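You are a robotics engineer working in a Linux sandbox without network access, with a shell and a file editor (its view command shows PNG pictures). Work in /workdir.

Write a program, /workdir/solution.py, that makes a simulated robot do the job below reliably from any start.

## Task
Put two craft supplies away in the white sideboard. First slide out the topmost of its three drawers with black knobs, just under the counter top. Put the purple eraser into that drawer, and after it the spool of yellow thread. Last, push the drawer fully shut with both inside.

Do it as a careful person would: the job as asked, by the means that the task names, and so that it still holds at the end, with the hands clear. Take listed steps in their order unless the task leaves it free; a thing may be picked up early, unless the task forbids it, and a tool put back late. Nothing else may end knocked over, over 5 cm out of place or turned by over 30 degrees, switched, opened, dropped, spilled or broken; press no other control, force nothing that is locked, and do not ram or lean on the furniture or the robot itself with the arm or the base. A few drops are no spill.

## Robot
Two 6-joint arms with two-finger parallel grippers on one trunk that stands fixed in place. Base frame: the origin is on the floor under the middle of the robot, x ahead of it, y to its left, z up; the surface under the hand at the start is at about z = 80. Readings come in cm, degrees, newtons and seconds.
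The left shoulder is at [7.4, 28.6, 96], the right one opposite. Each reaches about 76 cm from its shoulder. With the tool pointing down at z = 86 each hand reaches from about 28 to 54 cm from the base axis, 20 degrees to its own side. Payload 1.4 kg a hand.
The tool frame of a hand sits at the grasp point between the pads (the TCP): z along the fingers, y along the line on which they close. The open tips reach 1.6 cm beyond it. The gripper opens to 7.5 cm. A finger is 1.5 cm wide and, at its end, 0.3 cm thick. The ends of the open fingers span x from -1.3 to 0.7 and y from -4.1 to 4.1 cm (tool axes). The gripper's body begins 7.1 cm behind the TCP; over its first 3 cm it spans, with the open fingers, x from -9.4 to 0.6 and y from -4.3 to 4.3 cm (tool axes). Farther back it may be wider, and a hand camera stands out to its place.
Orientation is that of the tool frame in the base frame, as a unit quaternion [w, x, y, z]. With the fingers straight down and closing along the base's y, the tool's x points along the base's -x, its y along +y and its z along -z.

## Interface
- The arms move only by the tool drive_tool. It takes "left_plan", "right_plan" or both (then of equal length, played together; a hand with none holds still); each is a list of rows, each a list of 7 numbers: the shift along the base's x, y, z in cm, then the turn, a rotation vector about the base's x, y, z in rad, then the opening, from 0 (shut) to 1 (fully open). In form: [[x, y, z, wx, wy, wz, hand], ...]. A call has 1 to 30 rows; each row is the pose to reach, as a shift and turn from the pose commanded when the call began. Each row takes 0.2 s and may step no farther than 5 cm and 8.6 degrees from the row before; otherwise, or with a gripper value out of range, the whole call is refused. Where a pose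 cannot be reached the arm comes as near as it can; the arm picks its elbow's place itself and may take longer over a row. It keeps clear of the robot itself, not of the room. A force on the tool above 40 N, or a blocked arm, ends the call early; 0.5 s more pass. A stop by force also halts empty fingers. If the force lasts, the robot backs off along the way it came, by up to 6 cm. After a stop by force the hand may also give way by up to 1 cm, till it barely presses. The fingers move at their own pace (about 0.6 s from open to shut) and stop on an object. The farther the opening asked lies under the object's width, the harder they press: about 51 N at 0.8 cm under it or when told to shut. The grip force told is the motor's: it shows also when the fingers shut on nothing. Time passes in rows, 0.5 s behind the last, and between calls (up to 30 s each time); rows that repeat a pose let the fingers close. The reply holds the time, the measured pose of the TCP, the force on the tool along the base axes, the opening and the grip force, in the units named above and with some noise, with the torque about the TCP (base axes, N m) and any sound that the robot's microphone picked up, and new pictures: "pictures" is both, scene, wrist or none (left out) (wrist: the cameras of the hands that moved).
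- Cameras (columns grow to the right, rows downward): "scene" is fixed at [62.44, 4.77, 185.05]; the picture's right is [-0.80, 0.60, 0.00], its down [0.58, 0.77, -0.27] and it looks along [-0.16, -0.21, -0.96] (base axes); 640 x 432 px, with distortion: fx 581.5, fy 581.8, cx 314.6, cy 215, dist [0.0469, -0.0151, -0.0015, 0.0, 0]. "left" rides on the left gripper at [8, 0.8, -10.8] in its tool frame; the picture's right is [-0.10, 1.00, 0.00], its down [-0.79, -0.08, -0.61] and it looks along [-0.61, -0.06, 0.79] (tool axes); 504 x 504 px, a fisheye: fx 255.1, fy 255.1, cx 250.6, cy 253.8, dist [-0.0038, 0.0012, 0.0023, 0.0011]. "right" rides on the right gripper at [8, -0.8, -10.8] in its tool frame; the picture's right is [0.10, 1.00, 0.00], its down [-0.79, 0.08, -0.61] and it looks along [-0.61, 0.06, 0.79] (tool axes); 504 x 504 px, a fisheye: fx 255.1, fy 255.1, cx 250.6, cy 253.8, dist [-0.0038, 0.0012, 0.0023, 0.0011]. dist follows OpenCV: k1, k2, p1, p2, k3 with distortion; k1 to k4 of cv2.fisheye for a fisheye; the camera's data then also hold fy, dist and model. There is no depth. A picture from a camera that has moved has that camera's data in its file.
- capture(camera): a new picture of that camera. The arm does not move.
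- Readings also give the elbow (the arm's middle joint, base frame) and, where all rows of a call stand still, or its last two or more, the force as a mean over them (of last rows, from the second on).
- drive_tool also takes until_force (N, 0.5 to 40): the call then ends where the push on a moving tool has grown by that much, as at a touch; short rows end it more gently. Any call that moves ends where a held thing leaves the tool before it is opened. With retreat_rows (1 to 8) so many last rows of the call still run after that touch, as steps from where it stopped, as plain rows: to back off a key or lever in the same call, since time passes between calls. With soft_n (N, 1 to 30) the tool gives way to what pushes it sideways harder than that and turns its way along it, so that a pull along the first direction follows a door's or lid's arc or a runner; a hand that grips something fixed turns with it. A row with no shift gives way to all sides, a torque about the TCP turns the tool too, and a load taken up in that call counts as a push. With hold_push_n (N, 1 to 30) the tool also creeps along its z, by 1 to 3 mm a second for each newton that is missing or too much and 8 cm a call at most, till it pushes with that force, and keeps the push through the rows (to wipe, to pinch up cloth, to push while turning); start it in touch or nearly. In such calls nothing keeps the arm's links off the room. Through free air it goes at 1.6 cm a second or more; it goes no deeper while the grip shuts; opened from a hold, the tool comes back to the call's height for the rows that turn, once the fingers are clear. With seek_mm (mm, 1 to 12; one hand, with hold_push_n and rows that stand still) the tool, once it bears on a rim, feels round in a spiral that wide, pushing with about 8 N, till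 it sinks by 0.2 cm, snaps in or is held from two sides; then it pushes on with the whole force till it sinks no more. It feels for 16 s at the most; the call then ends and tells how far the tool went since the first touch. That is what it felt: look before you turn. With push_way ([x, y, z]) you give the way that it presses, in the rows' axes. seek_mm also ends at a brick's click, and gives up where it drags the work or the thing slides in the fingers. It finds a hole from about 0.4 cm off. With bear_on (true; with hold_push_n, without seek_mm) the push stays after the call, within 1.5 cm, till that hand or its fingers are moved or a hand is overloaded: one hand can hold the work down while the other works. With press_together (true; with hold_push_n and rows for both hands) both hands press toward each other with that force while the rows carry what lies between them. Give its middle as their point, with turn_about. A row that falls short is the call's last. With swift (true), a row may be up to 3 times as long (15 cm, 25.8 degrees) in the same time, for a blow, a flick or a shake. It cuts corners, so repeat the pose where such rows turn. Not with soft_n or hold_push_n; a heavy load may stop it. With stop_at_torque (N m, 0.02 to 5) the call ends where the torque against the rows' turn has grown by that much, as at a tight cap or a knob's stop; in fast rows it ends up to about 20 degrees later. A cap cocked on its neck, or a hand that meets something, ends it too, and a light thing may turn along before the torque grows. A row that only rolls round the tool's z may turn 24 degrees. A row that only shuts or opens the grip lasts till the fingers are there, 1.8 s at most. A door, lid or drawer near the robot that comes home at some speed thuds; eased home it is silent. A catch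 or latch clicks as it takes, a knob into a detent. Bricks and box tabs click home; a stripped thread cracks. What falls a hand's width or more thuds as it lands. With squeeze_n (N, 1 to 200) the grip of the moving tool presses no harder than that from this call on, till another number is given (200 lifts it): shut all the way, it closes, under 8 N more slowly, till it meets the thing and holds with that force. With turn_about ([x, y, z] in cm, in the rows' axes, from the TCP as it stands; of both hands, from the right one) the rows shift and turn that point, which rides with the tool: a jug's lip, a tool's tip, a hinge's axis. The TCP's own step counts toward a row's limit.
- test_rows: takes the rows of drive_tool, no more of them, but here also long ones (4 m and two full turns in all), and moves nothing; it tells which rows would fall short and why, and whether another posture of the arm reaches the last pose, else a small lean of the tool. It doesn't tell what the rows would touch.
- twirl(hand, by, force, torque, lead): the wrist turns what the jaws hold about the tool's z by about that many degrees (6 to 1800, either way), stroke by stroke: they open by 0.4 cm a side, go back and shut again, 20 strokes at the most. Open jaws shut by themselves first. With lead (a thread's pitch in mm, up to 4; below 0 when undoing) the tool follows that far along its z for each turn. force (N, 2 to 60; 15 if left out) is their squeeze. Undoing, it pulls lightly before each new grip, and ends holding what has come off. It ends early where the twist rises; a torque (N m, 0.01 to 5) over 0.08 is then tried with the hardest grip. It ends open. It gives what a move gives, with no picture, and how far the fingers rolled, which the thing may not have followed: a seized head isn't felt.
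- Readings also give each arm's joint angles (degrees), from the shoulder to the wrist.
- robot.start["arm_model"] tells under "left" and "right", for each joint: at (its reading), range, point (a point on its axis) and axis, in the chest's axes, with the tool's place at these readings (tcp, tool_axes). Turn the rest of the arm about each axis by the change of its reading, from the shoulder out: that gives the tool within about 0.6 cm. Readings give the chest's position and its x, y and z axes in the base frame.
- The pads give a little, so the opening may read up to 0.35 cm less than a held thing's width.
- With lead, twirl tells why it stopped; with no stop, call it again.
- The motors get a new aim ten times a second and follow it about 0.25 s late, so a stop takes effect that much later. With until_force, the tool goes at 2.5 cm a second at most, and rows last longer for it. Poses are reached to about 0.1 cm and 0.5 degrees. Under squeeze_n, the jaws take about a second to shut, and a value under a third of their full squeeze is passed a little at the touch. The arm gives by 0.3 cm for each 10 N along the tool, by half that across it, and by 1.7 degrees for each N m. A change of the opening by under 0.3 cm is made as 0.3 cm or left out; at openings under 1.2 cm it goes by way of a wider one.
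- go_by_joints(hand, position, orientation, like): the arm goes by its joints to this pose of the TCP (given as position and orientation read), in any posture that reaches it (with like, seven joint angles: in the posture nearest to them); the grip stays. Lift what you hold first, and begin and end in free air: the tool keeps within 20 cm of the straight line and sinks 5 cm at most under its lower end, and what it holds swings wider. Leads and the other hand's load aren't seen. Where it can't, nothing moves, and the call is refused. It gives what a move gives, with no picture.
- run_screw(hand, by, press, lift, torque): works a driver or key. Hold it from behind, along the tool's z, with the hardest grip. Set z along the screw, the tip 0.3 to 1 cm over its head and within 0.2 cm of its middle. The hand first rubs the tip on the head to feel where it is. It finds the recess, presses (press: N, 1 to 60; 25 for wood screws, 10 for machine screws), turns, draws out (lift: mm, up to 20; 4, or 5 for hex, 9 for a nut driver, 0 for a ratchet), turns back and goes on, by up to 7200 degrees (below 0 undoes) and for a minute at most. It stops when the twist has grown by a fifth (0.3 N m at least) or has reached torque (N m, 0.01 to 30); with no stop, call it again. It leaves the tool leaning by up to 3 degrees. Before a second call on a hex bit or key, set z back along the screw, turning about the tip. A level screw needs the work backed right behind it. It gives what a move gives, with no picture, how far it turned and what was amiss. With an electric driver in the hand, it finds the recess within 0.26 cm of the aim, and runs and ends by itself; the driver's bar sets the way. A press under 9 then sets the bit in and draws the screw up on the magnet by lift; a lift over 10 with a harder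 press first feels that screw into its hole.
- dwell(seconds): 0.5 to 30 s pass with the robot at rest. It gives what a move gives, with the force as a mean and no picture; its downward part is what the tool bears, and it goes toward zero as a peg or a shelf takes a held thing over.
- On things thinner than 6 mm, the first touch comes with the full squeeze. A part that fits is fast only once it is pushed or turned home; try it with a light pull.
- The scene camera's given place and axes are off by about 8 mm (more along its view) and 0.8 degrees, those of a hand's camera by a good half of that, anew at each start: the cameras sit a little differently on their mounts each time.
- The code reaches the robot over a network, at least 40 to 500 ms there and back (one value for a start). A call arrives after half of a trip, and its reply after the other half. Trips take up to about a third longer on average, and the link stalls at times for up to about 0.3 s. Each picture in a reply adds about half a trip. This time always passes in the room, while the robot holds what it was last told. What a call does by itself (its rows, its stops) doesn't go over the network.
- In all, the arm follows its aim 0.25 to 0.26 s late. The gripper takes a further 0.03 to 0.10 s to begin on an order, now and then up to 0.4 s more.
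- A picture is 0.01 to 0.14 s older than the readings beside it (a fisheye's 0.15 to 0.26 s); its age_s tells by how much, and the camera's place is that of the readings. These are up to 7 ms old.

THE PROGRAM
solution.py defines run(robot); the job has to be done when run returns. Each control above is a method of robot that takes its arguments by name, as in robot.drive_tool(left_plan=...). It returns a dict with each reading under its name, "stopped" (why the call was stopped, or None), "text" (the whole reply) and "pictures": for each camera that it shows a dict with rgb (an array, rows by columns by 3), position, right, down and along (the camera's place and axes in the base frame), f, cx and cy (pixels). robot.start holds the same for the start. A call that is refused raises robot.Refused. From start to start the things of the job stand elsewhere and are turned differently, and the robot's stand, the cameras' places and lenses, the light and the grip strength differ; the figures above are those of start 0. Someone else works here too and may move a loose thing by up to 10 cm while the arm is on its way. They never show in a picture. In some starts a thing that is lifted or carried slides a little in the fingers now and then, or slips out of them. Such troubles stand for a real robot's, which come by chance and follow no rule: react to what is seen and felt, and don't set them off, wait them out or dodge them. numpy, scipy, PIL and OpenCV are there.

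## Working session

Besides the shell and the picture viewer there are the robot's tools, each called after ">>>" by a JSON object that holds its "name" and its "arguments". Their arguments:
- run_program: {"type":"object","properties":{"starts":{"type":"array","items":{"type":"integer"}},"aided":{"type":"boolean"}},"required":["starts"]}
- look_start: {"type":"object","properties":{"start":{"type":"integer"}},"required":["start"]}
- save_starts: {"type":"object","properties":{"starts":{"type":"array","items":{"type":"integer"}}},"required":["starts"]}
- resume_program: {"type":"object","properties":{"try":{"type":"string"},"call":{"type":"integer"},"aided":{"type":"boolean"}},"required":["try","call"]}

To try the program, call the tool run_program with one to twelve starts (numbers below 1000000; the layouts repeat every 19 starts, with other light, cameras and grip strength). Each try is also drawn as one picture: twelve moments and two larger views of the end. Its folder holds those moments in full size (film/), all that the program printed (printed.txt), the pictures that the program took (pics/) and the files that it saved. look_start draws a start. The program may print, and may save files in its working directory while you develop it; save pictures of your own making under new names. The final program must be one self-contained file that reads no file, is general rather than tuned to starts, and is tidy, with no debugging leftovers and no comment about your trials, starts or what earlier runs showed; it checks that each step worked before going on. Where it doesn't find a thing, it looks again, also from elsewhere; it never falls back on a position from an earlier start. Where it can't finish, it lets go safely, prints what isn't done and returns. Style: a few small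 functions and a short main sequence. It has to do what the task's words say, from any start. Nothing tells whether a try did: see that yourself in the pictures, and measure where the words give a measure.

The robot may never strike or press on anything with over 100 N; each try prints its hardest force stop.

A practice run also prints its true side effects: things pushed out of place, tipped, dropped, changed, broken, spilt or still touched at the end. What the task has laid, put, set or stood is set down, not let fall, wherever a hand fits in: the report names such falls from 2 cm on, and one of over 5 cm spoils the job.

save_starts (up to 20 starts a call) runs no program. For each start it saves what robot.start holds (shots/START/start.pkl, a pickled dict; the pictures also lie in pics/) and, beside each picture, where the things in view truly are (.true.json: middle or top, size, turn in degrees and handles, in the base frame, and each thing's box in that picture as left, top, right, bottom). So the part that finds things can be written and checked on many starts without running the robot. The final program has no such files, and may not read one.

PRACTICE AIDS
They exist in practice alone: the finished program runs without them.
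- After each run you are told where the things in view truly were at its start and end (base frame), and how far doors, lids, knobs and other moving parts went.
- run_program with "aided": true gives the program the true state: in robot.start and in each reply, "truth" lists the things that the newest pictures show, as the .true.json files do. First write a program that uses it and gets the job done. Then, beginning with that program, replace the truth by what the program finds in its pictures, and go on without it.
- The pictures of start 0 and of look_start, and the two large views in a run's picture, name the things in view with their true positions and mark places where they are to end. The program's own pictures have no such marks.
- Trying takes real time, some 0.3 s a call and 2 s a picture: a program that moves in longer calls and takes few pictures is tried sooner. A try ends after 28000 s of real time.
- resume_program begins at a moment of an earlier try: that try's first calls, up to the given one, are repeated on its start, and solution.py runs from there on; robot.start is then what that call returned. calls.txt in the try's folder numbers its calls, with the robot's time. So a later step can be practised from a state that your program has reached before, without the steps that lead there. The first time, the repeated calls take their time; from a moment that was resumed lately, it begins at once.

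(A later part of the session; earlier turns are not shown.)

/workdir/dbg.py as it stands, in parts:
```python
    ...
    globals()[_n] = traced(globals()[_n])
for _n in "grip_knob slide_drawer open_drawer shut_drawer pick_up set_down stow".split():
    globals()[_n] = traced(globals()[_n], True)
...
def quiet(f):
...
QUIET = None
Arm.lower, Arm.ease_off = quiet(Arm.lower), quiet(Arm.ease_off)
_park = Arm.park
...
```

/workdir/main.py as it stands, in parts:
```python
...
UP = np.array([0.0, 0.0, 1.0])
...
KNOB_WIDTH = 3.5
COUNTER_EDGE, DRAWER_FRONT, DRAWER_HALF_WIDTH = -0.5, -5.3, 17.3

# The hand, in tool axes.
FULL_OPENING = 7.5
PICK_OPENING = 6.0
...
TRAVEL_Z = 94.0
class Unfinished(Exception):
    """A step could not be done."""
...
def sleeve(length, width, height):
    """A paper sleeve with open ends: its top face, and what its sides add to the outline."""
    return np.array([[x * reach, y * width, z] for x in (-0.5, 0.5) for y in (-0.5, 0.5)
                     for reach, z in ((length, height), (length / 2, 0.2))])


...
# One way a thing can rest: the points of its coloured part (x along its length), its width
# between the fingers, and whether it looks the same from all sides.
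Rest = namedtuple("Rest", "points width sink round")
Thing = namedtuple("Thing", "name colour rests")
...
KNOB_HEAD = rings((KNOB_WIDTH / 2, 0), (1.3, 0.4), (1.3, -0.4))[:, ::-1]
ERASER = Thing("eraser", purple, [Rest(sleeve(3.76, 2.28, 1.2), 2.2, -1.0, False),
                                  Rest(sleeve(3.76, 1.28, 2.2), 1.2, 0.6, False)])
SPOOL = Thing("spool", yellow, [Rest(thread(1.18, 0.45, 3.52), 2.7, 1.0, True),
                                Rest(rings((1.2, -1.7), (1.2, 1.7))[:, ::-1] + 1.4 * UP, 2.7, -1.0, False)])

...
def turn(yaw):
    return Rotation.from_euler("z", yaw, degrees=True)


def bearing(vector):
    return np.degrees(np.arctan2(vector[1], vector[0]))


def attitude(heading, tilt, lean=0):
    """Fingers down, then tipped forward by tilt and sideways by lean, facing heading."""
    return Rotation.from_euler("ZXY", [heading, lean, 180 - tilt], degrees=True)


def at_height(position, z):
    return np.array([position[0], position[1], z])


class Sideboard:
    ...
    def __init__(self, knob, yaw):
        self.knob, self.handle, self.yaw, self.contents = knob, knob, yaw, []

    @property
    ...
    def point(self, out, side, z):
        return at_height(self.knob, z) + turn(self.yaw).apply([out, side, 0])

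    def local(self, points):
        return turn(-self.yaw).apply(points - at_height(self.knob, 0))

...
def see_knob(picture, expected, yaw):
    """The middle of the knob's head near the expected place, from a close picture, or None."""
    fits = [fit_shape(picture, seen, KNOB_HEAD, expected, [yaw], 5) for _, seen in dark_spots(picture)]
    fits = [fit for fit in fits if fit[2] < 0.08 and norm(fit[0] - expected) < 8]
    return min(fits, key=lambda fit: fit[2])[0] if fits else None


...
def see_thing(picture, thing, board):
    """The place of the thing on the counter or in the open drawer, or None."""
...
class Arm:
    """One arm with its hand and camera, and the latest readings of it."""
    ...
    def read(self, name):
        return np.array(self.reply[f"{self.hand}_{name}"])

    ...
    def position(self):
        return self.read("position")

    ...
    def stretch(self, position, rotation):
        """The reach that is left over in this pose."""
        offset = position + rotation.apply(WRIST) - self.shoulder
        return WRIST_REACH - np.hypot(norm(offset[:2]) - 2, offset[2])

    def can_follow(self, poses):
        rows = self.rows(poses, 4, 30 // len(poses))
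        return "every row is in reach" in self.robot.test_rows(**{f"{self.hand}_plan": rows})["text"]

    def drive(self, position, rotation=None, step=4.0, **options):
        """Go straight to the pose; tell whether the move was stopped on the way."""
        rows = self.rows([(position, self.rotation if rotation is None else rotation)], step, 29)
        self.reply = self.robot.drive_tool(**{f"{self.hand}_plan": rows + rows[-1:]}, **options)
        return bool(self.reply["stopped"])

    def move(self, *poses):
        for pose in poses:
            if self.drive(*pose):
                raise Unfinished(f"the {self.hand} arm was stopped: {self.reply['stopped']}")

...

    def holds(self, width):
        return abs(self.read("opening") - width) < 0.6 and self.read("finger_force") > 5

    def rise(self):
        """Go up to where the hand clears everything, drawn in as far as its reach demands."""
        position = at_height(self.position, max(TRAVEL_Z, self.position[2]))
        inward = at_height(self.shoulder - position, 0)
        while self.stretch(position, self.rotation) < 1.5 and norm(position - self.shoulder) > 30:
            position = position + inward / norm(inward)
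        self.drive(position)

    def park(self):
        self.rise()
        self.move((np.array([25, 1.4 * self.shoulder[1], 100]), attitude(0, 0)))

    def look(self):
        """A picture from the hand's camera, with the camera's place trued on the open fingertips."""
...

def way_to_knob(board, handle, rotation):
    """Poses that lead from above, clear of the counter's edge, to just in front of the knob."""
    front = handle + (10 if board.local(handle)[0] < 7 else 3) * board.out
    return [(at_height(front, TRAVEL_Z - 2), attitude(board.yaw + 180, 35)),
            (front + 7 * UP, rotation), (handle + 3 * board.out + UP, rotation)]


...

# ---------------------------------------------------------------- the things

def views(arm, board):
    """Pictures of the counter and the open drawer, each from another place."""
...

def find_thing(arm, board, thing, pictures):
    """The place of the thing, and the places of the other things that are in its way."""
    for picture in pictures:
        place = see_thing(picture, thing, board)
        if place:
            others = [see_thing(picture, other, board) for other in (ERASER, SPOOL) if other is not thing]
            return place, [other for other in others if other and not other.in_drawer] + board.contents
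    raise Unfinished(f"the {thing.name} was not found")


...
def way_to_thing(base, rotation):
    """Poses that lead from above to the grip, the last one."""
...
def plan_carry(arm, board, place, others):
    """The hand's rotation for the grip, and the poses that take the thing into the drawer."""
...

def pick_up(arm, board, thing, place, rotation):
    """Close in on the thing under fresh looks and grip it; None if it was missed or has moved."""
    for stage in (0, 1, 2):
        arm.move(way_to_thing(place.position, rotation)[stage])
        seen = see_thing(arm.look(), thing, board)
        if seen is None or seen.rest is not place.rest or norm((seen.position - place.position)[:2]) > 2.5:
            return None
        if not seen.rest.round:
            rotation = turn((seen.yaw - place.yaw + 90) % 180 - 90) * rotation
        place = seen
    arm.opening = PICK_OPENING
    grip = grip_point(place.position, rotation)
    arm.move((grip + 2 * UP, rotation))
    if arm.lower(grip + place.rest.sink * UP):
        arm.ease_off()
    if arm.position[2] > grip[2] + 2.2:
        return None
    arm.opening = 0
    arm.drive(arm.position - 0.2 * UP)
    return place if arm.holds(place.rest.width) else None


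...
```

View /workdir/start0/pics/000_scene.png

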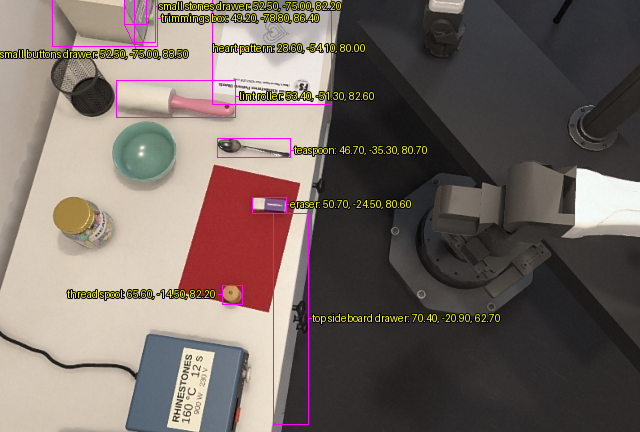

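```bash
cd /workdir && tail -22 runs/012_start1/log.txt | cut -c1-220; echo; grep -n -A22 ">> pick_up" runs/012_start5/log.txt | head -40 | cut -c1-220
```

```text
 39 test left hand would fall short: row 14, 15, 16, 17, 18, 19 (row 14: the arm would meet the robot's body; short by 3.6 cm and 0.0 degrees; another posture 
 40 test left hand would fall short: row 14, 15, 16, 17 (row 14: joint 4 at its end (1 is at the shoulder); short by 1.9 cm and 0.0 degrees; another posture of
 41 test left hand would fall short: row 15 (row 15: joint 4 at its end (1 is at the shoulder); short by 1.2 cm and 0.0 degrees; another posture of the arm rea
 42 test right hand would fall short: row 14, 15, 16, 17, 18, 19, 20 (row 14: joint 6 at its end (1 is at the shoulder); short by 1.8 cm and 0.0 degrees; no cl
 43 test right hand would fall short: row 15, 16, 17, 18, 19, 20 (row 15: joint 6 at its end (1 is at the shoulder); short by 2.6 cm and 0.0 degrees; no clear 
 44 test right hand would fall short: row 14, 15, 16, 17, 18, 19, 20 (row 14: joint 4 at its end (1 is at the shoulder); short by 2.2 cm and 0.0 degrees; no cl
 45 test right hand would fall short: row 14, 15, 16, 17, 18, 19, 20 (row 14: joint 4 at its end (1 is at the shoulder); short by 0.8 cm and 0.0 degrees; no cl
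 46 test right hand would fall short: row 14, 15, 16, 17, 18, 19, 20 (row 14: joint 6 at its end (1 is at the shoulder); short by 3.7 cm and 1.0 degrees; no cl
 47 test right hand would fall short: row 14, 15, 16, 17, 18, 19, 20 (row 14: joint 6 at its end (1 is at the shoulder); short by 2.0 cm and 0.0 degrees; no cl
 48 test left hand would fall short: row 15, 16, 17, 18 (row 15: the arm would meet the robot's body; short by 2.8 cm and 0.0 degrees; another posture of the a
 49 test left hand would fall short: row 15, 16, 17, 18 (row 15: the arm would meet the robot's body; short by 1.6 cm and 0.0 degrees; another posture of the a
 50 test left hand would fall short: row 15 (row 15: joint 4 at its end (1 is at the shoulder); short by 1.2 cm and 0.0 degrees; another posture of the arm rea
   plan_pull = [left,R(h-42 t56 l-20),23] 27.6s
>> grip_knob left B([ 51.78 -15.45  66.  ] h[ 51.78 -15.45  66.  ] y138.0 p0.00) R(h-42 t56 l-20)
 52 l t29.4 n8 d[  9.44 -25.19  -3.93] -> [44.31, -8.5, 92.76] F[-4.3, 4.9, -2.0] op7.49/0  
 53 l t31.5 n6 d[  0.04  -0.25 -19.76] -> [44.58, -9.29, 72.76] F[0.4, -0.6, 0.5] op7.49/0  
 54 capture left er[48.0, -24.3, 80.6]y91.0 th[61.4, -30.6, 82.2]y176.0
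   see_knob = [ 49.17 -16.13  68.1 ] 0.2s
 55 l t33.8 n3 d[ 2.36 -4.84 -3.66] -> [47.08, -14.03, 69.38] F[-3.8, 3.4, 3.4] op7.49/0  
 56 capture left er[48.0, -24.3, 80.6]y91.0 th[61.4, -30.6, 82.2]y176.0
   see_knob = [ 48.52 -15.85  67.88] 0.2s
 57 l t36.0 n2 d[ 1.29 -1.68 -1.5 ] -> [47.75, -14.76, 68.48] F[2.6, -1.6, -0.8] op7.49/0  stopped in row 2 (left hand): the force on the tool passed its limit at 62 N (the readings are from after the stop); the commande

41:>> pick_up right B([60.54 -4.65 65.74] h[43.18 13.54 65.38] y133.7 p25.14) eraser P([ 63.99 -17.46  79.92] y38 w2.2) R(h38 t39 l0)
42- 28 r t39.6 n5 d[ 9.66  0.29 -1.4 ] -> [58.89, -21.16, 93.14] F[-6.9, 0.0, -1.2] op7.5/0  
43- 29 capture right er[63.6, -17.5, 80.6]y35.0 th[56.4, -15.7, 82.2]y121.0
44-   see_thing eraser = P([ 64.25 -18.19  79.88] y38 w2.2) 0.1s
45- 30 r t41.3 n3 d[ 2.58  0.81 -4.19] -> [61.58, -20.69, 89.09] F[-5.7, -0.5, -0.9] op7.5/0  
46- 31 capture right er[63.6, -17.5, 80.6]y35.0 th[56.4, -15.7, 82.2]y121.0
47-   see_thing eraser = P([ 64.12 -17.5   79.64] y37 w2.2) 0.1s
48- 32 r t43.1 n3 d[ 2.24  2.97 -4.26] -> [63.42, -17.58, 85.0] F[-7.6, -1.1, 0.3] op7.5/0  
49- 33 capture right er[63.6, -17.5, 80.6]y35.0 th[56.4, -15.7, 82.2]y121.0
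50-   see_thing eraser = P([ 63.85 -17.48  80.08] y36 w2.2) 0.1s
51- 34 r t44.6 n2 d[ 0.13 -0.12 -1.24] -> [64.0, -17.68, 84.32] F[0.6, 0.2, 2.1] op6.0/0  
52-   lower [ 63.55 -17.7   80.76] from [ 64.   -17.68  84.32] z: 83.71 83.34 83.16 82.88 82.52 82.49 82.46 82.44 to [ 64.15 -17.63  82.44] = True op 6.0
53-   ease_off from [ 64.15 -17.63  82.44] z: 82.45 82.47 82.50 82.50 82.54 82.52 82.56 82.61 to [ 63.33 -17.68  82.61] = None op 6.0
54- 51 r t64.4 n2 d[ 0.   0.  -0.2] -> [64.2, -18.99, 83.17] F[0.6, -2.4, -0.1] op2.12/60  
55- 52 capture right er[65.2, -18.5, 80.9]y34.0 th[57.6, -16.3, 82.1]y126.0
56-<< pick_up = P([ 63.85 -17.48  80.08] y36 w2.2)
57->> set_down right B([60.54 -4.65 65.74] h[43.18 13.54 65.38] y133.7 p25.14) P([ 63.85 -17.48  80.08] y36 w2.2) [[[55.04  3.47 67.78],R(h44 t39 l0)],[[55.04  3.47 62.78],R(h44 t39 l0)],[[55.04  3.47 59.28],R(h44 t39 l0
58- 53 r t66.2 n4 d[0. 0. 5.] -> [62.68, -18.6, 86.16] F[0.6, -1.3, -2.5] op2.12/60  
59- 54 r t68.0 n5 d[-4.74  7.31  0.84] -> [58.8, -11.83, 87.75] F[8.9, -1.8, -0.2] op2.12/60  
60- 55 r t70.3 n8 d[-3.76 15.3  -0.75] -> [55.61, 3.33, 88.23] F[-5.5, -6.5, -1.6] op2.12/60  
61- 56 r t73.4 n12 d[ -0.57   0.14 -25.45] -> [55.22, 3.54, 62.69] F[-2.9, -5.0, 3.0] op2.12/60  
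62-   lower [55.04  3.47 55.28] from [55.22  3.54 62.69] z: 62.49 62.12 61.87 61.52 61.30 61.29 61.17 61.16 to [56.34  2.96 61.16] = True op 2.12
63- 65 capture right er[56.7, 3.5, 58.5]y43.0 th[57.4, -16.1, 82.1]y129.0
--
79:>> pick_up right B([60.54 -4.65 65.74] h[43.18 13.54 65.38] y133.7 p25.14) spool P([ 58.31 -15.9   79.68] y23 w2.7r) R(h15 t27 l0)
80- 75 r t95.0 n3 d[ 4.51  4.39 -0.71] -> [53.4, -17.3, 94.55] F[-5.5, -2.8, -2.0] op7.5/0  
81- 76 capture right er[54.7, 5.2, 58.2]y41.0 th[57.4, -16.1, 82.1]y129.0
82-   see_thing spool = P([ 58.87 -15.9   79.2 ] y17 w2.7r) 0.1s
83- 77 r t96.7 n3 d[ 2.99  0.73 -5.65] -> [56.03, -16.54, 88.98] F[-4.4, -1.4, 1.5] op7.5/0  
84- 78 capture right er[54.7, 5.2, 58.2]y41.0 th[57.4, -16.1, 82.1]y129.0
85-   see_thing spool = P([ 58.36 -15.71  79.63] y18 w2.7r) 0.1s
86- 79 r t98.4 n3 d[ 2.05  0.76 -4.11] -> [58.28, -15.97, 84.87] F[-6.0, -1.5, -0.7] op7.5/0  
87- 80 capture right er[54.7, 5.2, 58.2]y41.0 th[57.4, -16.1, 82.1]y129.0
88-   see_thing spool = P([ 58.17 -15.65  79.83] y20 w2.7r) 0.1s
89- 81 r t100.0 n2 d[-0.4   0.24 -1.29] -> [58.41, -15.59, 83.93] F[1.0, 0.1, 2.5] op6.0/0  
90-   lower [ 57.88 -15.73  82.58] from [ 58.41 -15.59  83.93] z: 83.17 82.90 82.40 to [ 58.07 -15.66  82.4 ] = False op 6.0
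91- 85 r t105.9 n2 d[ 0.   0.  -0.2] -> [58.2, -15.6, 82.42] F[1.7, 1.0, 1.8] op2.4/59  
92- 86 capture right er[54.7, 5.2, 58.2]y41.0 th[57.4, -16.2, 82.2]y128.0
93-<< pick_up = P([ 58.17 -15.65  79.83] y20 w2.7r)
94->> set_down right B([60.54 -4.65 65.74] h[43.18 13.54 65.38] y133.7 p25.14) P([ 58.17 -15.65  79.83] y20 w2.7r) [[[52.2   0.76 67.84],R(h44 t27 l0)],[[52.2   0.76 62.84],R(h44 t27 l0)],[[52.2   0.76 59.34],R(h44 t27 l
```

View /workdir/runs/012_start5/film.png

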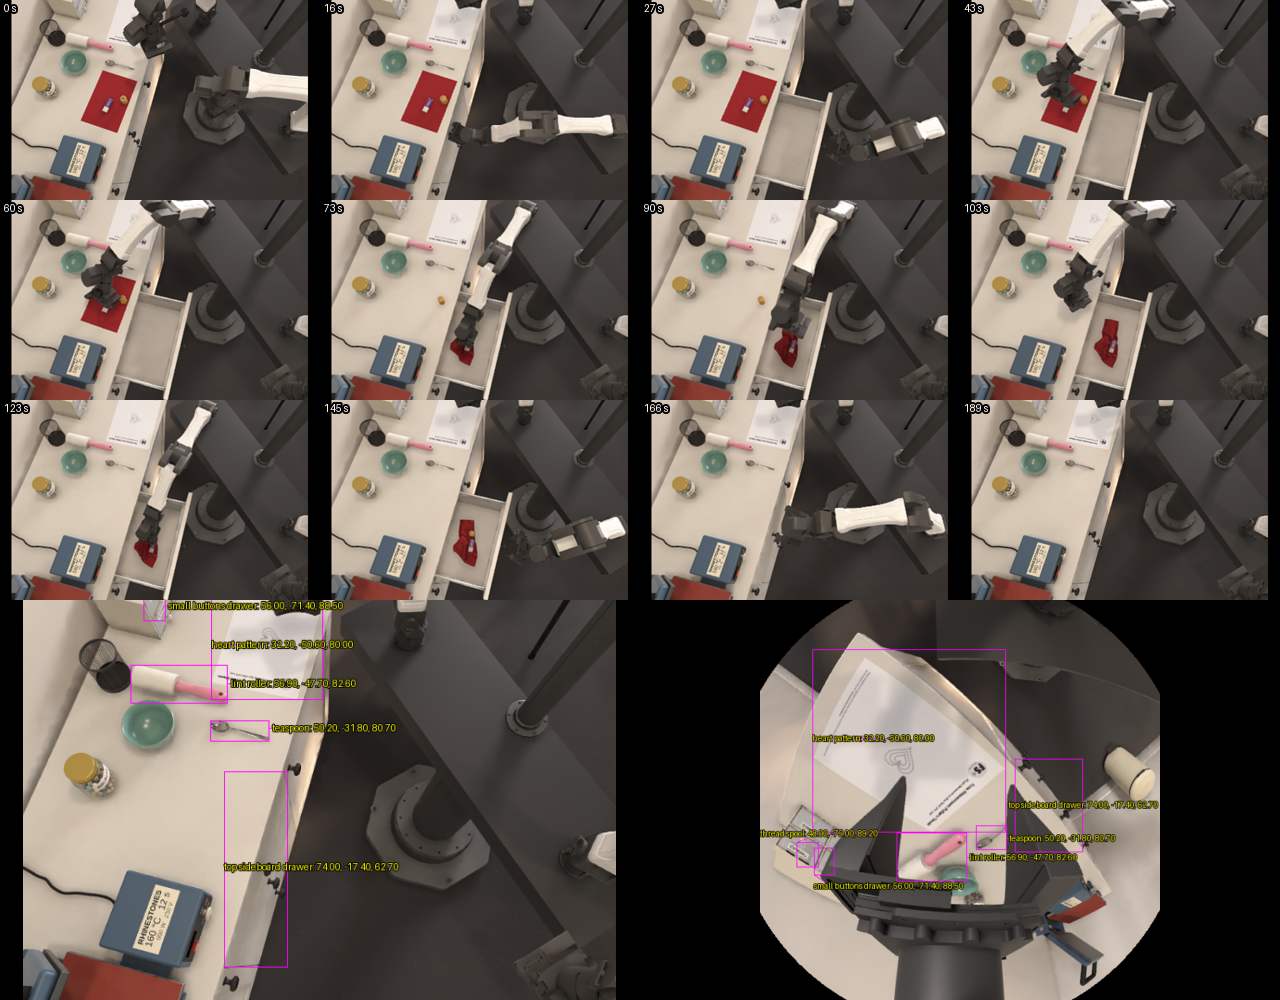

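```bash
cd /workdir && cat > t5.py <<'E'
import numpy as np,main as M,kin
from scipy.spatial.transform import Rotation as Rot
np.set_printoptions(precision=0,suppress=True,linewidth=200)
n=np.array([-.7071,.7071,0])
print(kin.D['arm_model']['left']['range'])
for K in ([49.4,-28.1,66],[49.4,-14,67],[52.9,-17.5,67],[56.4,-6.9,67],[60,-3.4,67]):
 for hand in('left','right'):
  out=[]
  for end in (52,48,44):
    q=None;ok=[]
    for d in range(-3,36,2):
        R=M.attitude(-45,np.interp(d,(0,26),(64,end))).as_matrix()
        q1,c=kin.ik(hand,K+n*d,R,q0=q,tries=1 if ok else 2)
        if c<.1: ok.append(d);q=q1
        elif ok: break
    out.append(f'{end}:{ok[0]}..{ok[-1]}' if ok else f'{end}:-')
  print(K,hand,out,q)
E
python t5.py
```

```text
[[-148.0, 173.0], [-88.0, 118.0], [0.0, 0.0], [2.0, 175.0], [-88.0, 88.0], [2.0, 178.0], [-118.0, 118.0]]
[49.4, -28.1, 66] left ['52:3..35', '48:3..35', '44:3..35'] [ 65.  54.   0. 136. -51. 104.  15.]
[49.4, -28.1, 66] right ['52:-3..29', '48:-3..31', '44:-3..33'] [ 66.  58.   0. 107.  34. 131. 118.]
[49.4, -14, 67] left ['52:-3..29', '48:-3..33', '44:-3..35'] [ 46.  58.   0. 162. -84.  91.   1.]
[49.4, -14, 67] right ['52:-3..21', '48:-3..23', '44:-3..27'] [ 66.  72.   0.  68.  59. 130. 118.]
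[52.9, -17.5, 67] left ['52:-3..35', '48:-3..35', '44:-3..35'] [ 46.  52.   0. 152. -68.  91.   1.]
[52.9, -17.5, 67] right ['52:-3..27', '48:-3..29', '44:-3..31'] [ 65.  71.   0.  70.  56. 131. 116.]
[56.4, -6.9, 67] left ['52:-3..33', '48:-3..35', '44:-3..35'] [ 18.  53.   0. 157. -71.  71. -21.]
[56.4, -6.9, 67] right ['52:-3..9', '48:-3..11', '44:-3..13'] [ 50.  99.   0.  14.  74. 144.  98.]
[60, -3.4, 67] left ['52:-3..35', '48:-3..35', '44:-3..35'] [  7.  50.   0. 151. -58.  64. -30.]
[60, -3.4, 67] right ['52:-', '48:-', '44:-'] None
```

```bash
cd /workdir && grep -h -A3 "ease_off" runs/012_start4/log.txt runs/011_start0/log.txt runs/010_start0/log.txt | cut -c1-200; sed -n 1,45p runs/012_start4/log.txt | grep -v " test " | cut -c1-200
```

```text
   ease_off from [ 49.71 -40.28  81.48] z: 81.48 81.48 81.49 81.50 81.50 81.54 81.53 81.55 81.69 to [ 48.71 -39.8   81.69] = None op 5.98
 67 r t54.7 n2 d[ 0.   0.  -0.2] -> [48.83, -39.81, 81.71] F[2.8, -2.9, 0.7] op2.08/53  
 68 capture right er[50.1, -39.2, 80.7]y54.0 th[60.6, -36.8, 82.2]y113.0
<< pick_up = P([ 49.69 -40.05  78.77] y48 w2.2)
mount right [0. 0. 0. 0. 0. 0.]
  1 r t1.0 n2 d[0. 0. 0.] -> [30.19, -38.7, 103.23] F[0.2, 1.0, 0.2] op7.49/0  
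  2 r t2.2 n3 d[-5.19 -3.3  -3.23] -> [25.19, -41.83, 99.9] F[3.2, 0.3, 1.7] op7.49/0  
  4 l t4.0 n6 d[ 7.42 17.79 -4.04] -> [35.06, 16.52, 95.99] F[3.4, -2.0, 0.6] op7.49/0  
  5 capture left er[50.8, -40.2, 80.6]y52.0 th[60.7, -36.8, 82.2]y115.0
   see_sideboard = B([ 49.21 -30.71  66.  ] h[ 49.21 -30.71  66.  ] y133.3 p0.00) 0.1s
>> open_drawer B([ 49.21 -30.71  66.  ] h[ 49.21 -30.71  66.  ] y133.3 p0.00) [left,right]
   plan_pull = [right,R(h-47 t56 l0),25] 5.0s
>> grip_knob right B([ 49.21 -30.71  66.  ] h[ 49.21 -30.71  66.  ] y133.3 p0.00) R(h-47 t56 l0)
 24 r t8.0 n9 d[17.16 18.4  -7.9 ] -> [41.94, -23.46, 91.98] F[-2.3, -3.1, -0.6] op7.49/0  
 25 r t9.9 n6 d[  0.41   0.03 -18.98] -> [42.75, -23.4, 73.46] F[1.2, -0.5, 3.2] op7.49/0  
 26 capture right er[50.8, -40.2, 80.6]y52.0 th[60.7, -36.8, 82.2]y115.0
   see_knob = [ 50.22 -29.56  64.79] 0.0s
 27 r t11.5 n4 d[ 5.41 -3.98 -7.67] -> [47.94, -27.52, 65.86] F[-2.3, -0.1, 4.3] op7.49/0  
 28 capture right er[50.8, -40.2, 80.6]y52.0 th[60.7, -36.8, 82.2]y115.0
   see_knob = [ 50.42 -29.25  64.8 ] 0.0s
 29 r t12.6 n2 d[ 2.35 -1.59 -1.06] -> [50.32, -28.87, 64.7] F[-3.1, 2.2, 4.2] op7.49/0  
 30 r t14.0 n2 d[0. 0. 0.] -> [50.29, -28.93, 64.59] F[-4.3, -0.9, 3.5] op3.33/53  
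 31 capture right er[50.8, -40.2, 80.6]y52.0 th[60.7, -36.8, 82.2]y115.0
<< grip_knob = None
>> slide_drawer right B([ 50.42 -29.25  64.8 ] h[ 50.42 -29.25  64.8 ] y133.3 p0.00) 25
 32 r t19.1 n22 d[-17.15  18.19   0.  ] -> [34.07, -13.07, 65.76] F[1.5, -6.6, 5.9] op3.33/53 {'soft_n': 6} 
<< slide_drawer = False
 33 r t20.4 n2 d[0. 0. 0.] -> [33.59, -10.88, 64.81] F[0.2, -0.8, 2.8] op7.49/0  
 34 r t21.4 n2 d[-1.45 -0.33  2.16] -> [31.89, -11.68, 66.27] F[1.7, 0.0, -3.2] op7.49/0  
 35 capture right er[50.8, -40.2, 80.6]y52.0 th[60.7, -36.8, 82.2]y115.0
   see_knob = [ 34.48 -13.58  66.24] 0.0s
 36 r t22.7 n3 d[0.25 0.47 6.7 ] -> [32.33, -10.82, 72.91] F[1.6, 1.7, -2.5] op7.49/0  grep: runs/011_start0/log.txt: No such file or directory
```

```bash
cd /workdir && grep -n -B8 -A8 "spool = None" runs/012_start4/log.txt | cut -c1-190;  grep -n -B8 -A8 "spool = None" runs/012_start5/log.txt | cut -c1-190
```

```text
79-   lower [ 44.31 -23.66  55.34] from [ 44.21 -23.72  63.41] z: 63.03 62.66 62.42 62.11 61.83 61.48 61.27 60.88 60.59 60.34 60.04 59.76 59.41 59.13 59.01 59.00 59.00 to [ 45.16 -23.55  59.
80- 90 capture right er[46.9, -22.2, 58.4]y51.0 th[60.6, -36.8, 82.2]y113.0
81- 91 r t79.9 n2 d[0. 0. 0.] -> [44.88, -23.6, 58.71] F[-1.1, 0.9, 4.1] op4.19/0  
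82- 92 r t81.3 n4 d[0. 0. 8.] -> [44.25, -23.59, 65.67] F[0.7, -0.5, -2.4] op4.19/0  
83-<< set_down = None
84- 93 r t82.5 n2 d[0. 0. 0.] -> [44.22, -23.63, 65.66] F[2.6, 0.0, -3.4] op7.49/0  
85- 94 capture right er[46.9, -22.2, 58.1]y52.0 th[60.6, -36.8, 82.2]y113.0
86-   see_thing eraser = P([ 45.4  -22.5   55.67] y47 w2.2 DRAWER) 0.1s
87:   see_thing spool = None 0.0s
88-<< stow = None
89->> stow right B([ 50.42 -29.25  64.8 ] h[ 34.48 -13.58  66.24] y135.5 p22.36) spool
90- 96 r t85.2 n9 d[ 0.    0.   28.34] -> [44.04, -23.54, 93.81] F[0.6, -1.2, -1.5] op7.49/0  
91- 97 r t87.7 n10 d[ -4.14 -16.03   0.19] -> [40.2, -39.61, 94.34] F[1.6, -1.1, 1.5] op7.49/0  
92- 98 capture right er[46.9, -22.2, 58.1]y52.0 th[60.6, -36.8, 82.2]y113.0
93-   see_thing spool = P([ 58.31 -37.57  79.09] y-1 w2.7r) 0.1s
94-   see_thing eraser = P([ 45.92 -21.16  56.87] y44 w2.2 DRAWER) 0.1s
95-   plan_carry = [R(h-8 t27 l0),[[[ 49.92 -17.96  67.84],R(h45 t27 l0)],[[ 49.92 -17.96  62.84],R(h45 t27 l0)],[[ 49.92 -17.96  59.34],R(h45 t27 l0)]]] 1.0s
62-   lower [55.04  3.47 55.28] from [55.22  3.54 62.69] z: 62.49 62.12 61.87 61.52 61.30 61.29 61.17 61.16 to [56.34  2.96 61.16] = True op 2.12
63- 65 capture right er[56.7, 3.5, 58.5]y43.0 th[57.4, -16.1, 82.1]y129.0
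64- 66 r t84.3 n2 d[0. 0. 0.] -> [54.25, 5.32, 60.99] F[0.5, 0.4, 2.0] op4.2/0  
65- 67 r t85.8 n4 d[0. 0. 8.] -> [53.18, 4.63, 67.02] F[1.7, 0.6, -2.0] op4.2/0  
66-<< set_down = None
67- 68 r t87.2 n2 d[0. 0. 0.] -> [52.94, 4.48, 66.81] F[4.4, 2.2, -3.1] op7.5/0  
68- 69 capture right er[54.7, 5.2, 58.2]y41.0 th[57.4, -16.1, 82.1]y129.0
69-   see_thing eraser = P([55.48  6.22 57.87] y41 w2.2 DRAWER) 0.1s
70:   see_thing spool = None 0.0s
71-<< stow = None
72->> stow right B([60.54 -4.65 65.74] h[43.18 13.54 65.38] y133.7 p25.14) spool
73- 71 r t90.2 n8 d[-0.81 -0.59 27.19] -> [52.57, 4.19, 93.86] F[-1.9, -2.9, -2.4] op7.5/0  
74- 72 r t92.6 n8 d[ -3.27 -25.73   0.14] -> [49.12, -21.55, 94.54] F[4.3, 0.9, 0.9] op7.5/0  
75- 73 capture right er[54.7, 5.2, 58.2]y41.0 th[57.4, -16.1, 82.1]y129.0
76-   see_thing spool = P([ 58.31 -15.9   79.68] y23 w2.7r) 0.1s
77-   see_thing eraser = P([53.66  2.54 57.1 ] y41 w2.2 DRAWER) 0.1s
78-   plan_carry = [R(h15 t27 l0),[[[52.2   0.76 67.84],R(h44 t27 l0)],[[52.2   0.76 62.84],R(h44 t27 l0)],[[52.2   0.76 59.34],R(h44 t27 l0)]]] 1.0s
```

```bash
cd /workdir && cp main.py tmp/main_v2.py && python - <<'E'
s=open('main.py').read()
a=s.index('    def move(self, *poses):')
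b=s.index('    def holds(self, width):')
s=s[:a]+'''    def move(self, *poses, step=4.0):
        for pose in poses:
            if self.drive(*pose, step=step):
                raise Unfinished(f"the {self.hand} arm was stopped: {self.reply['stopped']}")

    def settle(self, position, rotation):
        """Go slowly to the pose, and make up for what friction leaves of the way."""
        for _ in range(4):
            self.move((position, rotation), step=0.5)
            if norm(self.position - position) < 0.4:
                return

    def lower(self, target):
        """Go down to the target in small steps; tell whether the hand came to rest on something.

        The wrist yields under a few newtons, so a touch shows in the height and not in the force.
        """
        heights = [self.position[2]]
        while heights[-1] > target[2]:
            aside = at_height(target - self.position, 0)
            stopped = self.drive(self.position + 0.5 * aside * (norm(aside) > 0.4) - 0.3 * UP)
            heights.append(self.position[2])
            under_way = len(heights) > 8 or (len(heights) > 3 and heights[0] - heights[-4] > 0.3)
            if stopped or (under_way and heights[-4] - heights[-1] < 0.2):
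                return True
        return False

    def hover(self, surface):
        """Bring the hand just above the height at which it touched, so that it pinches no cloth."""
        for _ in range(40):
            gap = self.position[2] - surface
            if 0.38 < gap < 0.68:
                return
            self.drive(self.position + np.sign(0.5 - gap) * 0.2 * UP)
        raise Unfinished("the fingertips did not come clear")

    def set_opening(self, opening):
        self.opening = opening
        self.drive(self.position)

'''+s[b:]
s=s.replace('''    def park(self):
''','''    def withdraw(self):
        """Let go, back away along the fingers, and rise."""
        if self.opening == 0:
            self.set_opening(PICK_OPENING)
        self.drive(self.position - 6 * self.rotation.apply(UP))
        self.opening = FULL_OPENING
        self.rise()

    def park(self):
''')
a=s.index('def way_to_knob(')
b=s.index('# ---------------------------------------------------------------- the things')
s=s[:a]+'''def at_knob(board, handle, back=0.0, up=0.0):
    """The pose at the knob: nearly level under the counter's edge, steeper farther out."""
    tilt = np.interp(board.local(handle)[0], (0, PULL), (64, 47))
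    return handle + (back + 0.7) * board.out + up * UP, attitude(board.yaw + 180, tilt)


def way_to_knob(board, handle):
    """Poses that lead from above, clear of the counter's edge, to just in front of the knob."""
    front, rotation = at_knob(board, handle, 9 if board.local(handle)[0] < 7 else 2.5, 7)
    return [(at_height(front, TRAVEL_Z - 2), attitude(board.yaw + 180, 35)),
            (front, rotation), at_knob(board, handle, 2.5, 1)]


def plan_pull(board, arms):
    """The arm with the most reach for the pull, and the pull's length."""
    for length, arm in itertools.product(range(PULL, 20, -1), arms):
        near, far = board.knob - 3 * board.out, board.knob + (length + 1) * board.out
        pull = [at_knob(board, near), at_knob(board, far)]
        poses = way_to_knob(board, board.knob) + pull + way_to_knob(board, far)[::-1]
        if arm.stretch(*pull[0]) > 0 and arm.can_follow(poses):
            return arm, length
    raise Unfinished("the drawer's knob is out of reach")


def spot_knob(arm, board):
    """Correct the knob's place by a close look; tell whether it was seen."""
    seen = see_knob(arm.look(), board.handle, board.yaw)
    board.handle = board.handle if seen is None else seen
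    return seen is not None


def grip_knob(arm, board):
    arm.move(way_to_knob(board, board.handle)[0])
    for stage, step in ((1, 4.0), (2, 1.5)):
        arm.move(way_to_knob(board, board.handle)[stage], step=step)
        if not spot_knob(arm, board):
            raise Unfinished("the knob was not seen")
    arm.settle(*at_knob(board, board.handle))
    arm.set_opening(0)
    if not arm.holds(KNOB_WIDTH):
        raise Unfinished("the knob was missed")


def leave_knob(arm, board):
    """Let go and back away; tell whether the knob was seen on the way."""
    arm.set_opening(FULL_OPENING)
    *away, near = way_to_knob(board, board.handle)
    arm.move(near)
    seen = spot_knob(arm, board)
    arm.move(*away[::-1])
    return seen


def slide_drawer(arm, board, to, **options):
    """Move the held knob till the drawer is so far out."""
    start, shift = arm.position, (to - board.pulled) * board.out
    arm.drive(start + shift, at_knob(board, board.handle + shift)[1], **options)
    board.handle = board.handle + arm.position - start


def open_drawer(arm, board, length):
    """Pull the top drawer out, and see that it has come."""
    grip_knob(arm, board)
    if not board.opened:
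        board.knob, board.opened = board.handle, True
    slide_drawer(arm, board, length, step=1.0, soft_n=6)
    if not leave_knob(arm, board) or board.pulled < length - 4:
        raise Unfinished("the drawer did not come out")
    board.yaw = bearing(board.handle - board.knob)


def shut_drawer(arm, board):
    """Ease the drawer in, press it till its catch takes, and see that its knob is back."""
    grip_knob(arm, board)
    slide_drawer(arm, board, min(board.pulled, 1.5), step=0.9, soft_n=6)
    for force in (12, 19, 25, 31):
        slide_drawer(arm, board, -3, step=0.2, until_force=force)
        if "click" in arm.reply["text"]:
            break
    if not leave_knob(arm, board) or board.pulled > 0.5:
        raise Unfinished("the drawer did not go home")


'''+s[b:]
a=s.index('def pick_up(')
s=s[:a]+'''def close_in(arm, board, thing, place, rotation):
    """Come down over the thing under fresh looks; returns the pose of the grip."""
    for stage in (0, 1, 2):
        arm.move(way_to_thing(place.position, rotation)[stage])
        seen = see_thing(arm.look(), thing, board)
        if not seen or seen.rest is not place.rest or norm((seen.position - place.position)[:2]) > 2.5:
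            raise Unfinished(f"the {thing.name} was no longer in its place")
        if not seen.rest.round:
            rotation = turn((seen.yaw - place.yaw + 90) % 180 - 90) * rotation
        place = seen
    return way_to_thing(place.position, rotation)[-1]


def grip_thing(arm, rest, grip, rotation):
    """Lower the fingers around the thing and shut them, clear of what it lies on."""
    arm.opening = min(PICK_OPENING, rest.width + 3)
    arm.move((grip + 2.5 * UP, rotation))
    if arm.lower(grip + rest.depth * UP):
        if arm.position[2] > grip[2] + 1.8:
            raise Unfinished("the fingers came down on something")
        arm.hover(arm.position[2])
    before, arm.opening = arm.position, 0
    arm.drive(before - 0.1 * UP)
    if not arm.holds(rest.width) or norm(arm.position - before) > 0.7:
        raise Unfinished("the grip was not clean")


def carry(arm, poses, width):
    """Take the held thing through the poses; tell whether it got there."""
    return not any(arm.drive(*pose, step=2.5) or not arm.holds(width) for pose in poses)


def move_thing(arm, board, thing, place, others):
    """Take the thing over the counter into the drawer, and lower it till it rests."""
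    rotation, (above, _, near, _) = plan_carry(arm, board, place, others)
    grip_thing(arm, place.rest, *close_in(arm, board, thing, place, rotation))
    lifted = arm.position + 4.5 * UP, arm.rotation
    edge = board.point(-3, np.clip(board.local(place.position)[1], -8, 8), above[0][2]), above[1]
    if not carry(arm, [lifted, edge, above, near], place.rest.width) and arm.holds(place.rest.width):
        carry(arm, [(at_height(arm.position, above[0][2]), arm.rotation), lifted], place.rest.width)
    if not arm.holds(place.rest.width):
        raise Unfinished(f"the {thing.name} slipped")
    arm.lower(arm.position - 9 * UP)
    arm.set_opening(place.rest.width + 2)
    arm.move((arm.position + 8 * UP, arm.rotation))
    arm.set_opening(FULL_OPENING)


def stow(arm, board, thing):
    """Put the thing into the open drawer, and see that it is there."""
    place, others = find_thing(board, thing, views(arm, board))
    if not place.in_drawer:
        move_thing(arm, board, thing, place, others)
        place, _ = find_thing(board, thing, itertools.chain([arm.look()], views(arm, board)))
    if not place.in_drawer:
        raise Unfinished(f"the {thing.name} did not get into the drawer")
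    board.contents.append(place)


# ---------------------------------------------------------------- the job

def persist(step, arm, *arguments, tries=4):
    """Repeat a step till its own checks pass; after a failure the hand lets go and draws back."""
    for _ in range(tries):
        try:
            return step(arm, *arguments)
        except (Unfinished, arm.robot.Refused) as trouble:
            print(f"{step.__name__}: {trouble}")
            arm.withdraw()
    raise Unfinished(f"{step.__name__} failed {tries} times")


def run(robot):
    left, right = Arm(robot, "left"), Arm(robot, "right")
    to_do = ["open the drawer", "put the eraser in", "put the spool in", "shut the drawer"]
    try:
        right.park()
        board = persist(find_sideboard, left, tries=2)
        puller, length = plan_pull(board, (left, right))
        persist(open_drawer, puller, board, length)
        to_do.pop(0)
        left.park()
        for thing in (ERASER, SPOOL):
            persist(stow, right, board, thing, tries=8)
            to_do.pop(0)
        right.park()
        persist(shut_drawer, puller, board)
        to_do.pop(0)
    except (Unfinished, robot.Refused) as trouble:
        print(f"Not done: {', '.join(to_do)} ({trouble})")
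'''
s=s.replace('def find_thing(arm, board, thing, pictures):','def find_thing(board, thing, pictures):')
s=s.replace('''        self.knob, self.handle, self.yaw, self.contents = knob, knob, yaw, []
''','''        self.knob, self.handle, self.yaw = knob, knob, yaw
        self.opened, self.contents = False, []
''')
s=s.replace('''COUNTER_EDGE, DRAWER_FRONT, DRAWER_HALF_WIDTH = -0.5, -5.3, 17.3
''','''COUNTER_EDGE, DRAWER_FRONT, DRAWER_HALF_WIDTH = -0.5, -5.3, 17.3
PULL = 27
''')
s=s.replace('''# between the fingers, and whether it looks the same from all sides.
Rest = namedtuple("Rest", "points width sink round")''','''# between the fingers, the height over its base that the fingertips go for (below 0 they feel
# for the ground), and whether it looks the same from all sides.
Rest = namedtuple("Rest", "points width depth round")''')
s=s.replace('Rest(sleeve(3.76, 2.28, 1.2), 2.2, -1.0, False)','Rest(sleeve(3.62, 2.2, 1.2), 2.2, -1.5, False)')
s=s.replace('Rest(sleeve(3.76, 1.28, 2.2), 1.2, 0.6, False)','Rest(sleeve(3.62, 1.2, 2.2), 1.2, -1.5, False)')
s=s.replace('2.7, 1.0, True','2.7, 1.9, True').replace('2.7, -1.0, False','2.7, -1.5, False')
open('main.py','w').write(s)
d=open('dbg.py').read()
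d=d.replace('"grip_knob slide_drawer open_drawer shut_drawer pick_up set_down stow"','"grip_knob slide_drawer open_drawer shut_drawer close_in grip_thing carry stow"')
d=d.replace('Arm.lower, Arm.ease_off = quiet(Arm.lower), quiet(Arm.ease_off)','Arm.lower, Arm.hover = quiet(Arm.lower), quiet(Arm.hover)')
open('dbg.py','w').write(d)
E
grep -h -A12 '"name": "eraser"' shots/0/pics/000_scene.true.json | tr -d '\n ' | cut -c1-300; echo; cat main.py dbg.py > solution.py; python -c "import ast;ast.parse(open('solution.py').read())"; sed -n '/^def views/,/^def find_thing/p' main.py
```

```text
{"time_s":0.0,"things":[{"name":"topsideboarddrawer","centre":[70.4,-20.9,62.7],"handles":[[56.4,-6.9,66.0]],"moves":"slides","axis":[-0.71,0.71,0.0],"now":0.0,"shut_open":[0.0,40.8],"box":[273,213,308,424]},{"name":"eraser","centre":[50.7,-24.5,80.6],"size":[6.2,2.2,1.2],"yaw":-42.0,"tilt":0,"foot_

def views(arm, board):
    """Pictures of the counter and the open drawer, each from another place."""
    for out, side, z in ((-12, 8, COUNTER_Z), (9, 0, FLOOR_Z), (-12, 26, COUNTER_Z), (-22, 12, COUNTER_Z)):
        target = board.point(out, side, TRAVEL_Z)
        heading = bearing(target - arm.shoulder)
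        pose = target - turn(heading).apply([14 if z == COUNTER_Z else 8, 0, 0]), attitude(heading, 28)
        if arm.can_follow([pose]):
            arm.rise()
            arm.move(pose)
            yield arm.look()
    arm.park()
    yield arm.robot.capture(camera="scene")["pictures"]["scene"]


def find_thing(board, thing, pictures):
```

```bash
cd /workdir && python - <<'E'
s=open('main.py').read()
s=s.replace('''        if arm.can_follow([pose]):
            arm.rise()
            arm.move(pose)
            yield arm.look()
''','''        arm.rise()
        if arm.can_follow([pose]):
            arm.move(pose)
            yield arm.look()
''')
open('main.py','w').write(s)
E
cat main.py dbg.py > solution.py
```

```text
(no output)
```

>>> {"name": "run_program", "arguments": {"starts": [1,5,18], "aided": true}}

```text
start 1: the program ran to its end; ended at 220 s after 147 calls; force stops 0; side effects: none; picture: runs/013_start1/film.png
truly, at the start (base frame, cm): top sideboard drawer middle [63.4, -28.0, 62.7], slid to 0.0 (shut 0.0, open 40.8); eraser middle [48.0, -24.3, 80.6], turned 91.0 degrees; thread spool middle [61.4, -30.6, 82.2], turned 176.0 degrees; teaspoon middle [39.6, -42.4, 80.7], turned -45.0 degrees; red patch middle [51.3, -30.1, 80.0], its own corners [[55.1, -15.4, 80.0], [36.3, -31.8, 80.0], [47.4, -44.7, 80.0], [66.3, -28.3, 80.0]], 100% lying open; bead bowl middle [56.6, -52.3, 82.6], turned -135.0 degrees; heart pattern middle [21.6, -61.2, 80.0], its own corners [[24.0, -43.1, 80.0], [3.8, -64.9, 80.0], [19.1, -79.2, 80.0], [39.4, -57.5, 80.0]], 100% lying open; lint roller middle [46.3, -58.3, 82.6], turned -45.0 degrees; press dial middle [63.7, -8.6, 85.0], turned to 0.0 degrees (shut 0.0, open 270.0);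 lid middle [72.1, -46.7, 90.4], turned -135.0 degrees; press power key middle [68.8, -4.4, 83.2], slid to -0.0 (shut 0.0, open 0.2); bead jar middle [72.1, -46.7, 85.4], turned -135.0 degrees
truly, at the end (base frame, cm): top sideboard drawer middle [63.4, -28.0, 62.7], slid to 0.0 (shut 0.0, open 40.8); press dial middle [63.7, -8.6, 85.0], turned to 0.0 degrees (shut 0.0, open 270.0); teaspoon middle [39.6, -42.4, 80.7], turned -45.0 degrees; red patch middle [51.3, -30.0, 80.0], its own corners [[55.1, -15.4, 80.0], [36.3, -31.8, 80.0], [47.4, -44.7, 80.0], [66.3, -28.2, 80.0]], 100% lying open; press power key middle [68.8, -4.4, 83.2], slid to -0.0 (shut 0.0, open 0.2); heart pattern middle [21.6, -61.2, 80.0], its own corners [[24.0, -43.1, 80.0], [3.8, -64.9, 80.0], [19.1, -79.2, 80.0], [39.4, -57.5, 80.0]], 100% lying open; lint roller middle [46.3, -58.3, 82.6], turned -45.0 degrees; bead bowl middle [56.6, -52.3, 82.6], turned -135.0 degrees; button middle [44.8, -78.6, 87.2], turned -135.0 degrees; button middle [41.9, -81.4, 87.2], turned -95.0 degrees; heat press middle [88.9, -6.2, 86.7], turned -135.0 degrees
truly, parts that move: top sideboard drawer slides from 0 (shut) to 408 (open) mm: 0 at the start, 0 to 206.1 on the way, 0 at the end; press dial turns from 0 (shut) to 270 (open) degrees: 0 at the start, 0 to 0 on the way, 0 at the end; press power key slides from 0 (shut) to 2 (open) mm: -0 at the start, -0 to -0 on the way, -0 at the end; middle sideboard drawer slides from 0 (shut) to 408 (open) mm: 0 at the start, 0 to 0 on the way, 0 at the end

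start 5: the program ran to its end; ended at 178 s after 129 calls; force stops 0; side effects: none; picture: runs/013_start5/film.png
truly, at the start (base frame, cm): top sideboard drawer middle [74.0, -17.4, 62.7], slid to 0.0 (shut 0.0, open 40.8); eraser middle [63.6, -17.5, 80.6], turned 35.0 degrees; thread spool middle [56.4, -15.7, 82.2], turned 121.0 degrees; teaspoon middle [50.2, -31.8, 80.7], turned -45.0 degrees; heart pattern middle [32.2, -50.6, 80.0], its own corners [[34.6, -32.5, 80.0], [14.4, -54.3, 80.0], [29.7, -68.6, 80.0], [50.0, -46.9, 80.0]], 100% lying open; red patch middle [61.9, -19.4, 80.0], its own corners [[65.7, -4.8, 80.0], [46.9, -21.2, 80.0], [58.0, -34.1, 80.0], [76.9, -17.7, 80.0]], 100% lying open; lint roller middle [56.9, -47.7, 82.6], turned -45.0 degrees; bead bowl middle [67.2, -41.7, 82.6], turned -135.0 degrees
truly, at the end (base frame, cm): top sideboard drawer middle [74.0, -17.4, 62.7], slid to -0.0 (shut 0.0, open 40.8); press dial middle [74.3, 2.0, 85.0], turned to 0.0 degrees (shut 0.0, open 270.0); heart pattern middle [32.2, -50.6, 80.0], its own corners [[34.6, -32.5, 80.0], [14.4, -54.3, 80.0], [29.7, -68.6, 80.0], [50.0, -46.9, 80.0]], 100% lying open; red patch middle [61.8, -20.0, 80.3], its own corners [[66.5, -5.7, 80.0], [47.1, -21.5, 80.0], [58.2, -34.2, 81.4], [76.0, -19.8, 80.0]], 95% lying open; press power key middle [79.4, 6.2, 83.2], slid to -0.0 (shut 0.0, open 0.2); teaspoon middle [50.2, -31.8, 80.7], turned -45.0 degrees; lint roller middle [56.9, -47.7, 82.6], turned -45.0 degrees; thread spool middle [48.0, -75.0, 89.2], turned -135.0 degrees; heat press middle [99.5, 4.4, 86.7], turned -135.0 degrees; small buttons drawer middle [56.0, -71.4, 88.5], slid to 0.0 (shut 0.0, open 9.0)
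truly, parts that move: top sideboard drawer slides from 0 (shut) to 408 (open) mm: 0 at the start, 0 to 248.5 on the way, -0 at the end; small buttons drawer slides from 0 (shut) to 90 (open) mm: 0 at the start, 0 to 0 on the way, 0 at the end; press dial turns from 0 (shut) to 270 (open) degrees: 0 at the start, 0 to 0 on the way, 0 at the end; press power key slides from 0 (shut) to 2 (open) mm: -0 at the start, -0 to -0 on the way, -0 at the end; middle sideboard drawer slides from 0 (shut) to 408 (open) mm: 0 at the start, 0 to 0 on the way, 0 at the end

start 18: the program ran to its end; ended at 218 s after 144 calls; force stops 0; side effects: none; picture: runs/013_start18/film.png
truly, at the start (base frame, cm): top sideboard drawer middle [63.4, -42.1, 62.7], slid to 0.0 (shut 0.0, open 40.8); eraser middle [49.1, -38.8, 80.6], turned 14.0 degrees; thread spool middle [57.8, -47.0, 82.2], turned 94.0 degrees; red patch middle [51.3, -44.2, 80.0], its own corners [[55.1, -29.6, 80.0], [36.3, -46.0, 80.0], [47.4, -58.8, 80.0], [66.3, -42.4, 80.0]], 100% lying open; teaspoon middle [39.6, -56.6, 80.7], turned -45.0 degrees; press dial middle [63.7, -22.7, 85.0], turned to 0.0 degrees (shut 0.0, open 270.0); bead bowl middle [56.6, -66.5, 82.6], turned -135.0 degrees; heart pattern middle [21.6, -75.3, 80.0], its own corners [[24.0, -57.3, 80.0], [3.8, -79.0, 80.0], [19.1, -93.3, 80.0], [39.4, -71.6, 80.0]], 100% lying open; lint roller middle [46.3, -72.5, 82.6], turned -45.0 degrees
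truly, at the end (base frame, cm): top sideboard drawer middle [63.4, -42.1, 62.7], slid to -0.0 (shut 0.0, open 40.8); eraser middle [63.0, -36.8, 58.1], turned 46.0 degrees; thread spool middle [67.9, -31.9, 59.7], turned 157.0 degrees; press dial middle [63.7, -22.7, 85.0], turned to 0.0 degrees (shut 0.0, open 270.0); red patch middle [51.1, -44.1, 80.1], its own corners [[54.9, -29.6, 80.2], [36.4, -45.4, 80.0], [47.1, -58.6, 80.0], [66.1, -42.3, 80.0]], 100% lying open; press power key middle [68.8, -18.6, 83.2], slid to -0.0 (shut 0.0, open 0.2); teaspoon middle [39.6, -56.6, 80.7], turned -45.0 degrees; heat press middle [88.9, -20.3, 86.7], turned -135.0 degrees
truly, parts that move: top sideboard drawer slides from 0 (shut) to 408 (open) mm: 0 at the start, 0 to 234.8 on the way, -0 at the end; press dial turns from 0 (shut) to 270 (open) degrees: 0 at the start, 0 to 0 on the way, 0 at the end; press power key slides from 0 (shut) to 2 (open) mm: -0 at the start, -0 to -0 on the way, -0 at the end; middle sideboard drawer slides from 0 (shut) to 408 (open) mm: 0 at the start, 0 to 0 on the way, 0 at the end; left sideboard door turns from 0 (shut) to 108 (open) degrees: 0 at the start, 0 to 0 on the way, 0 at the end
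```

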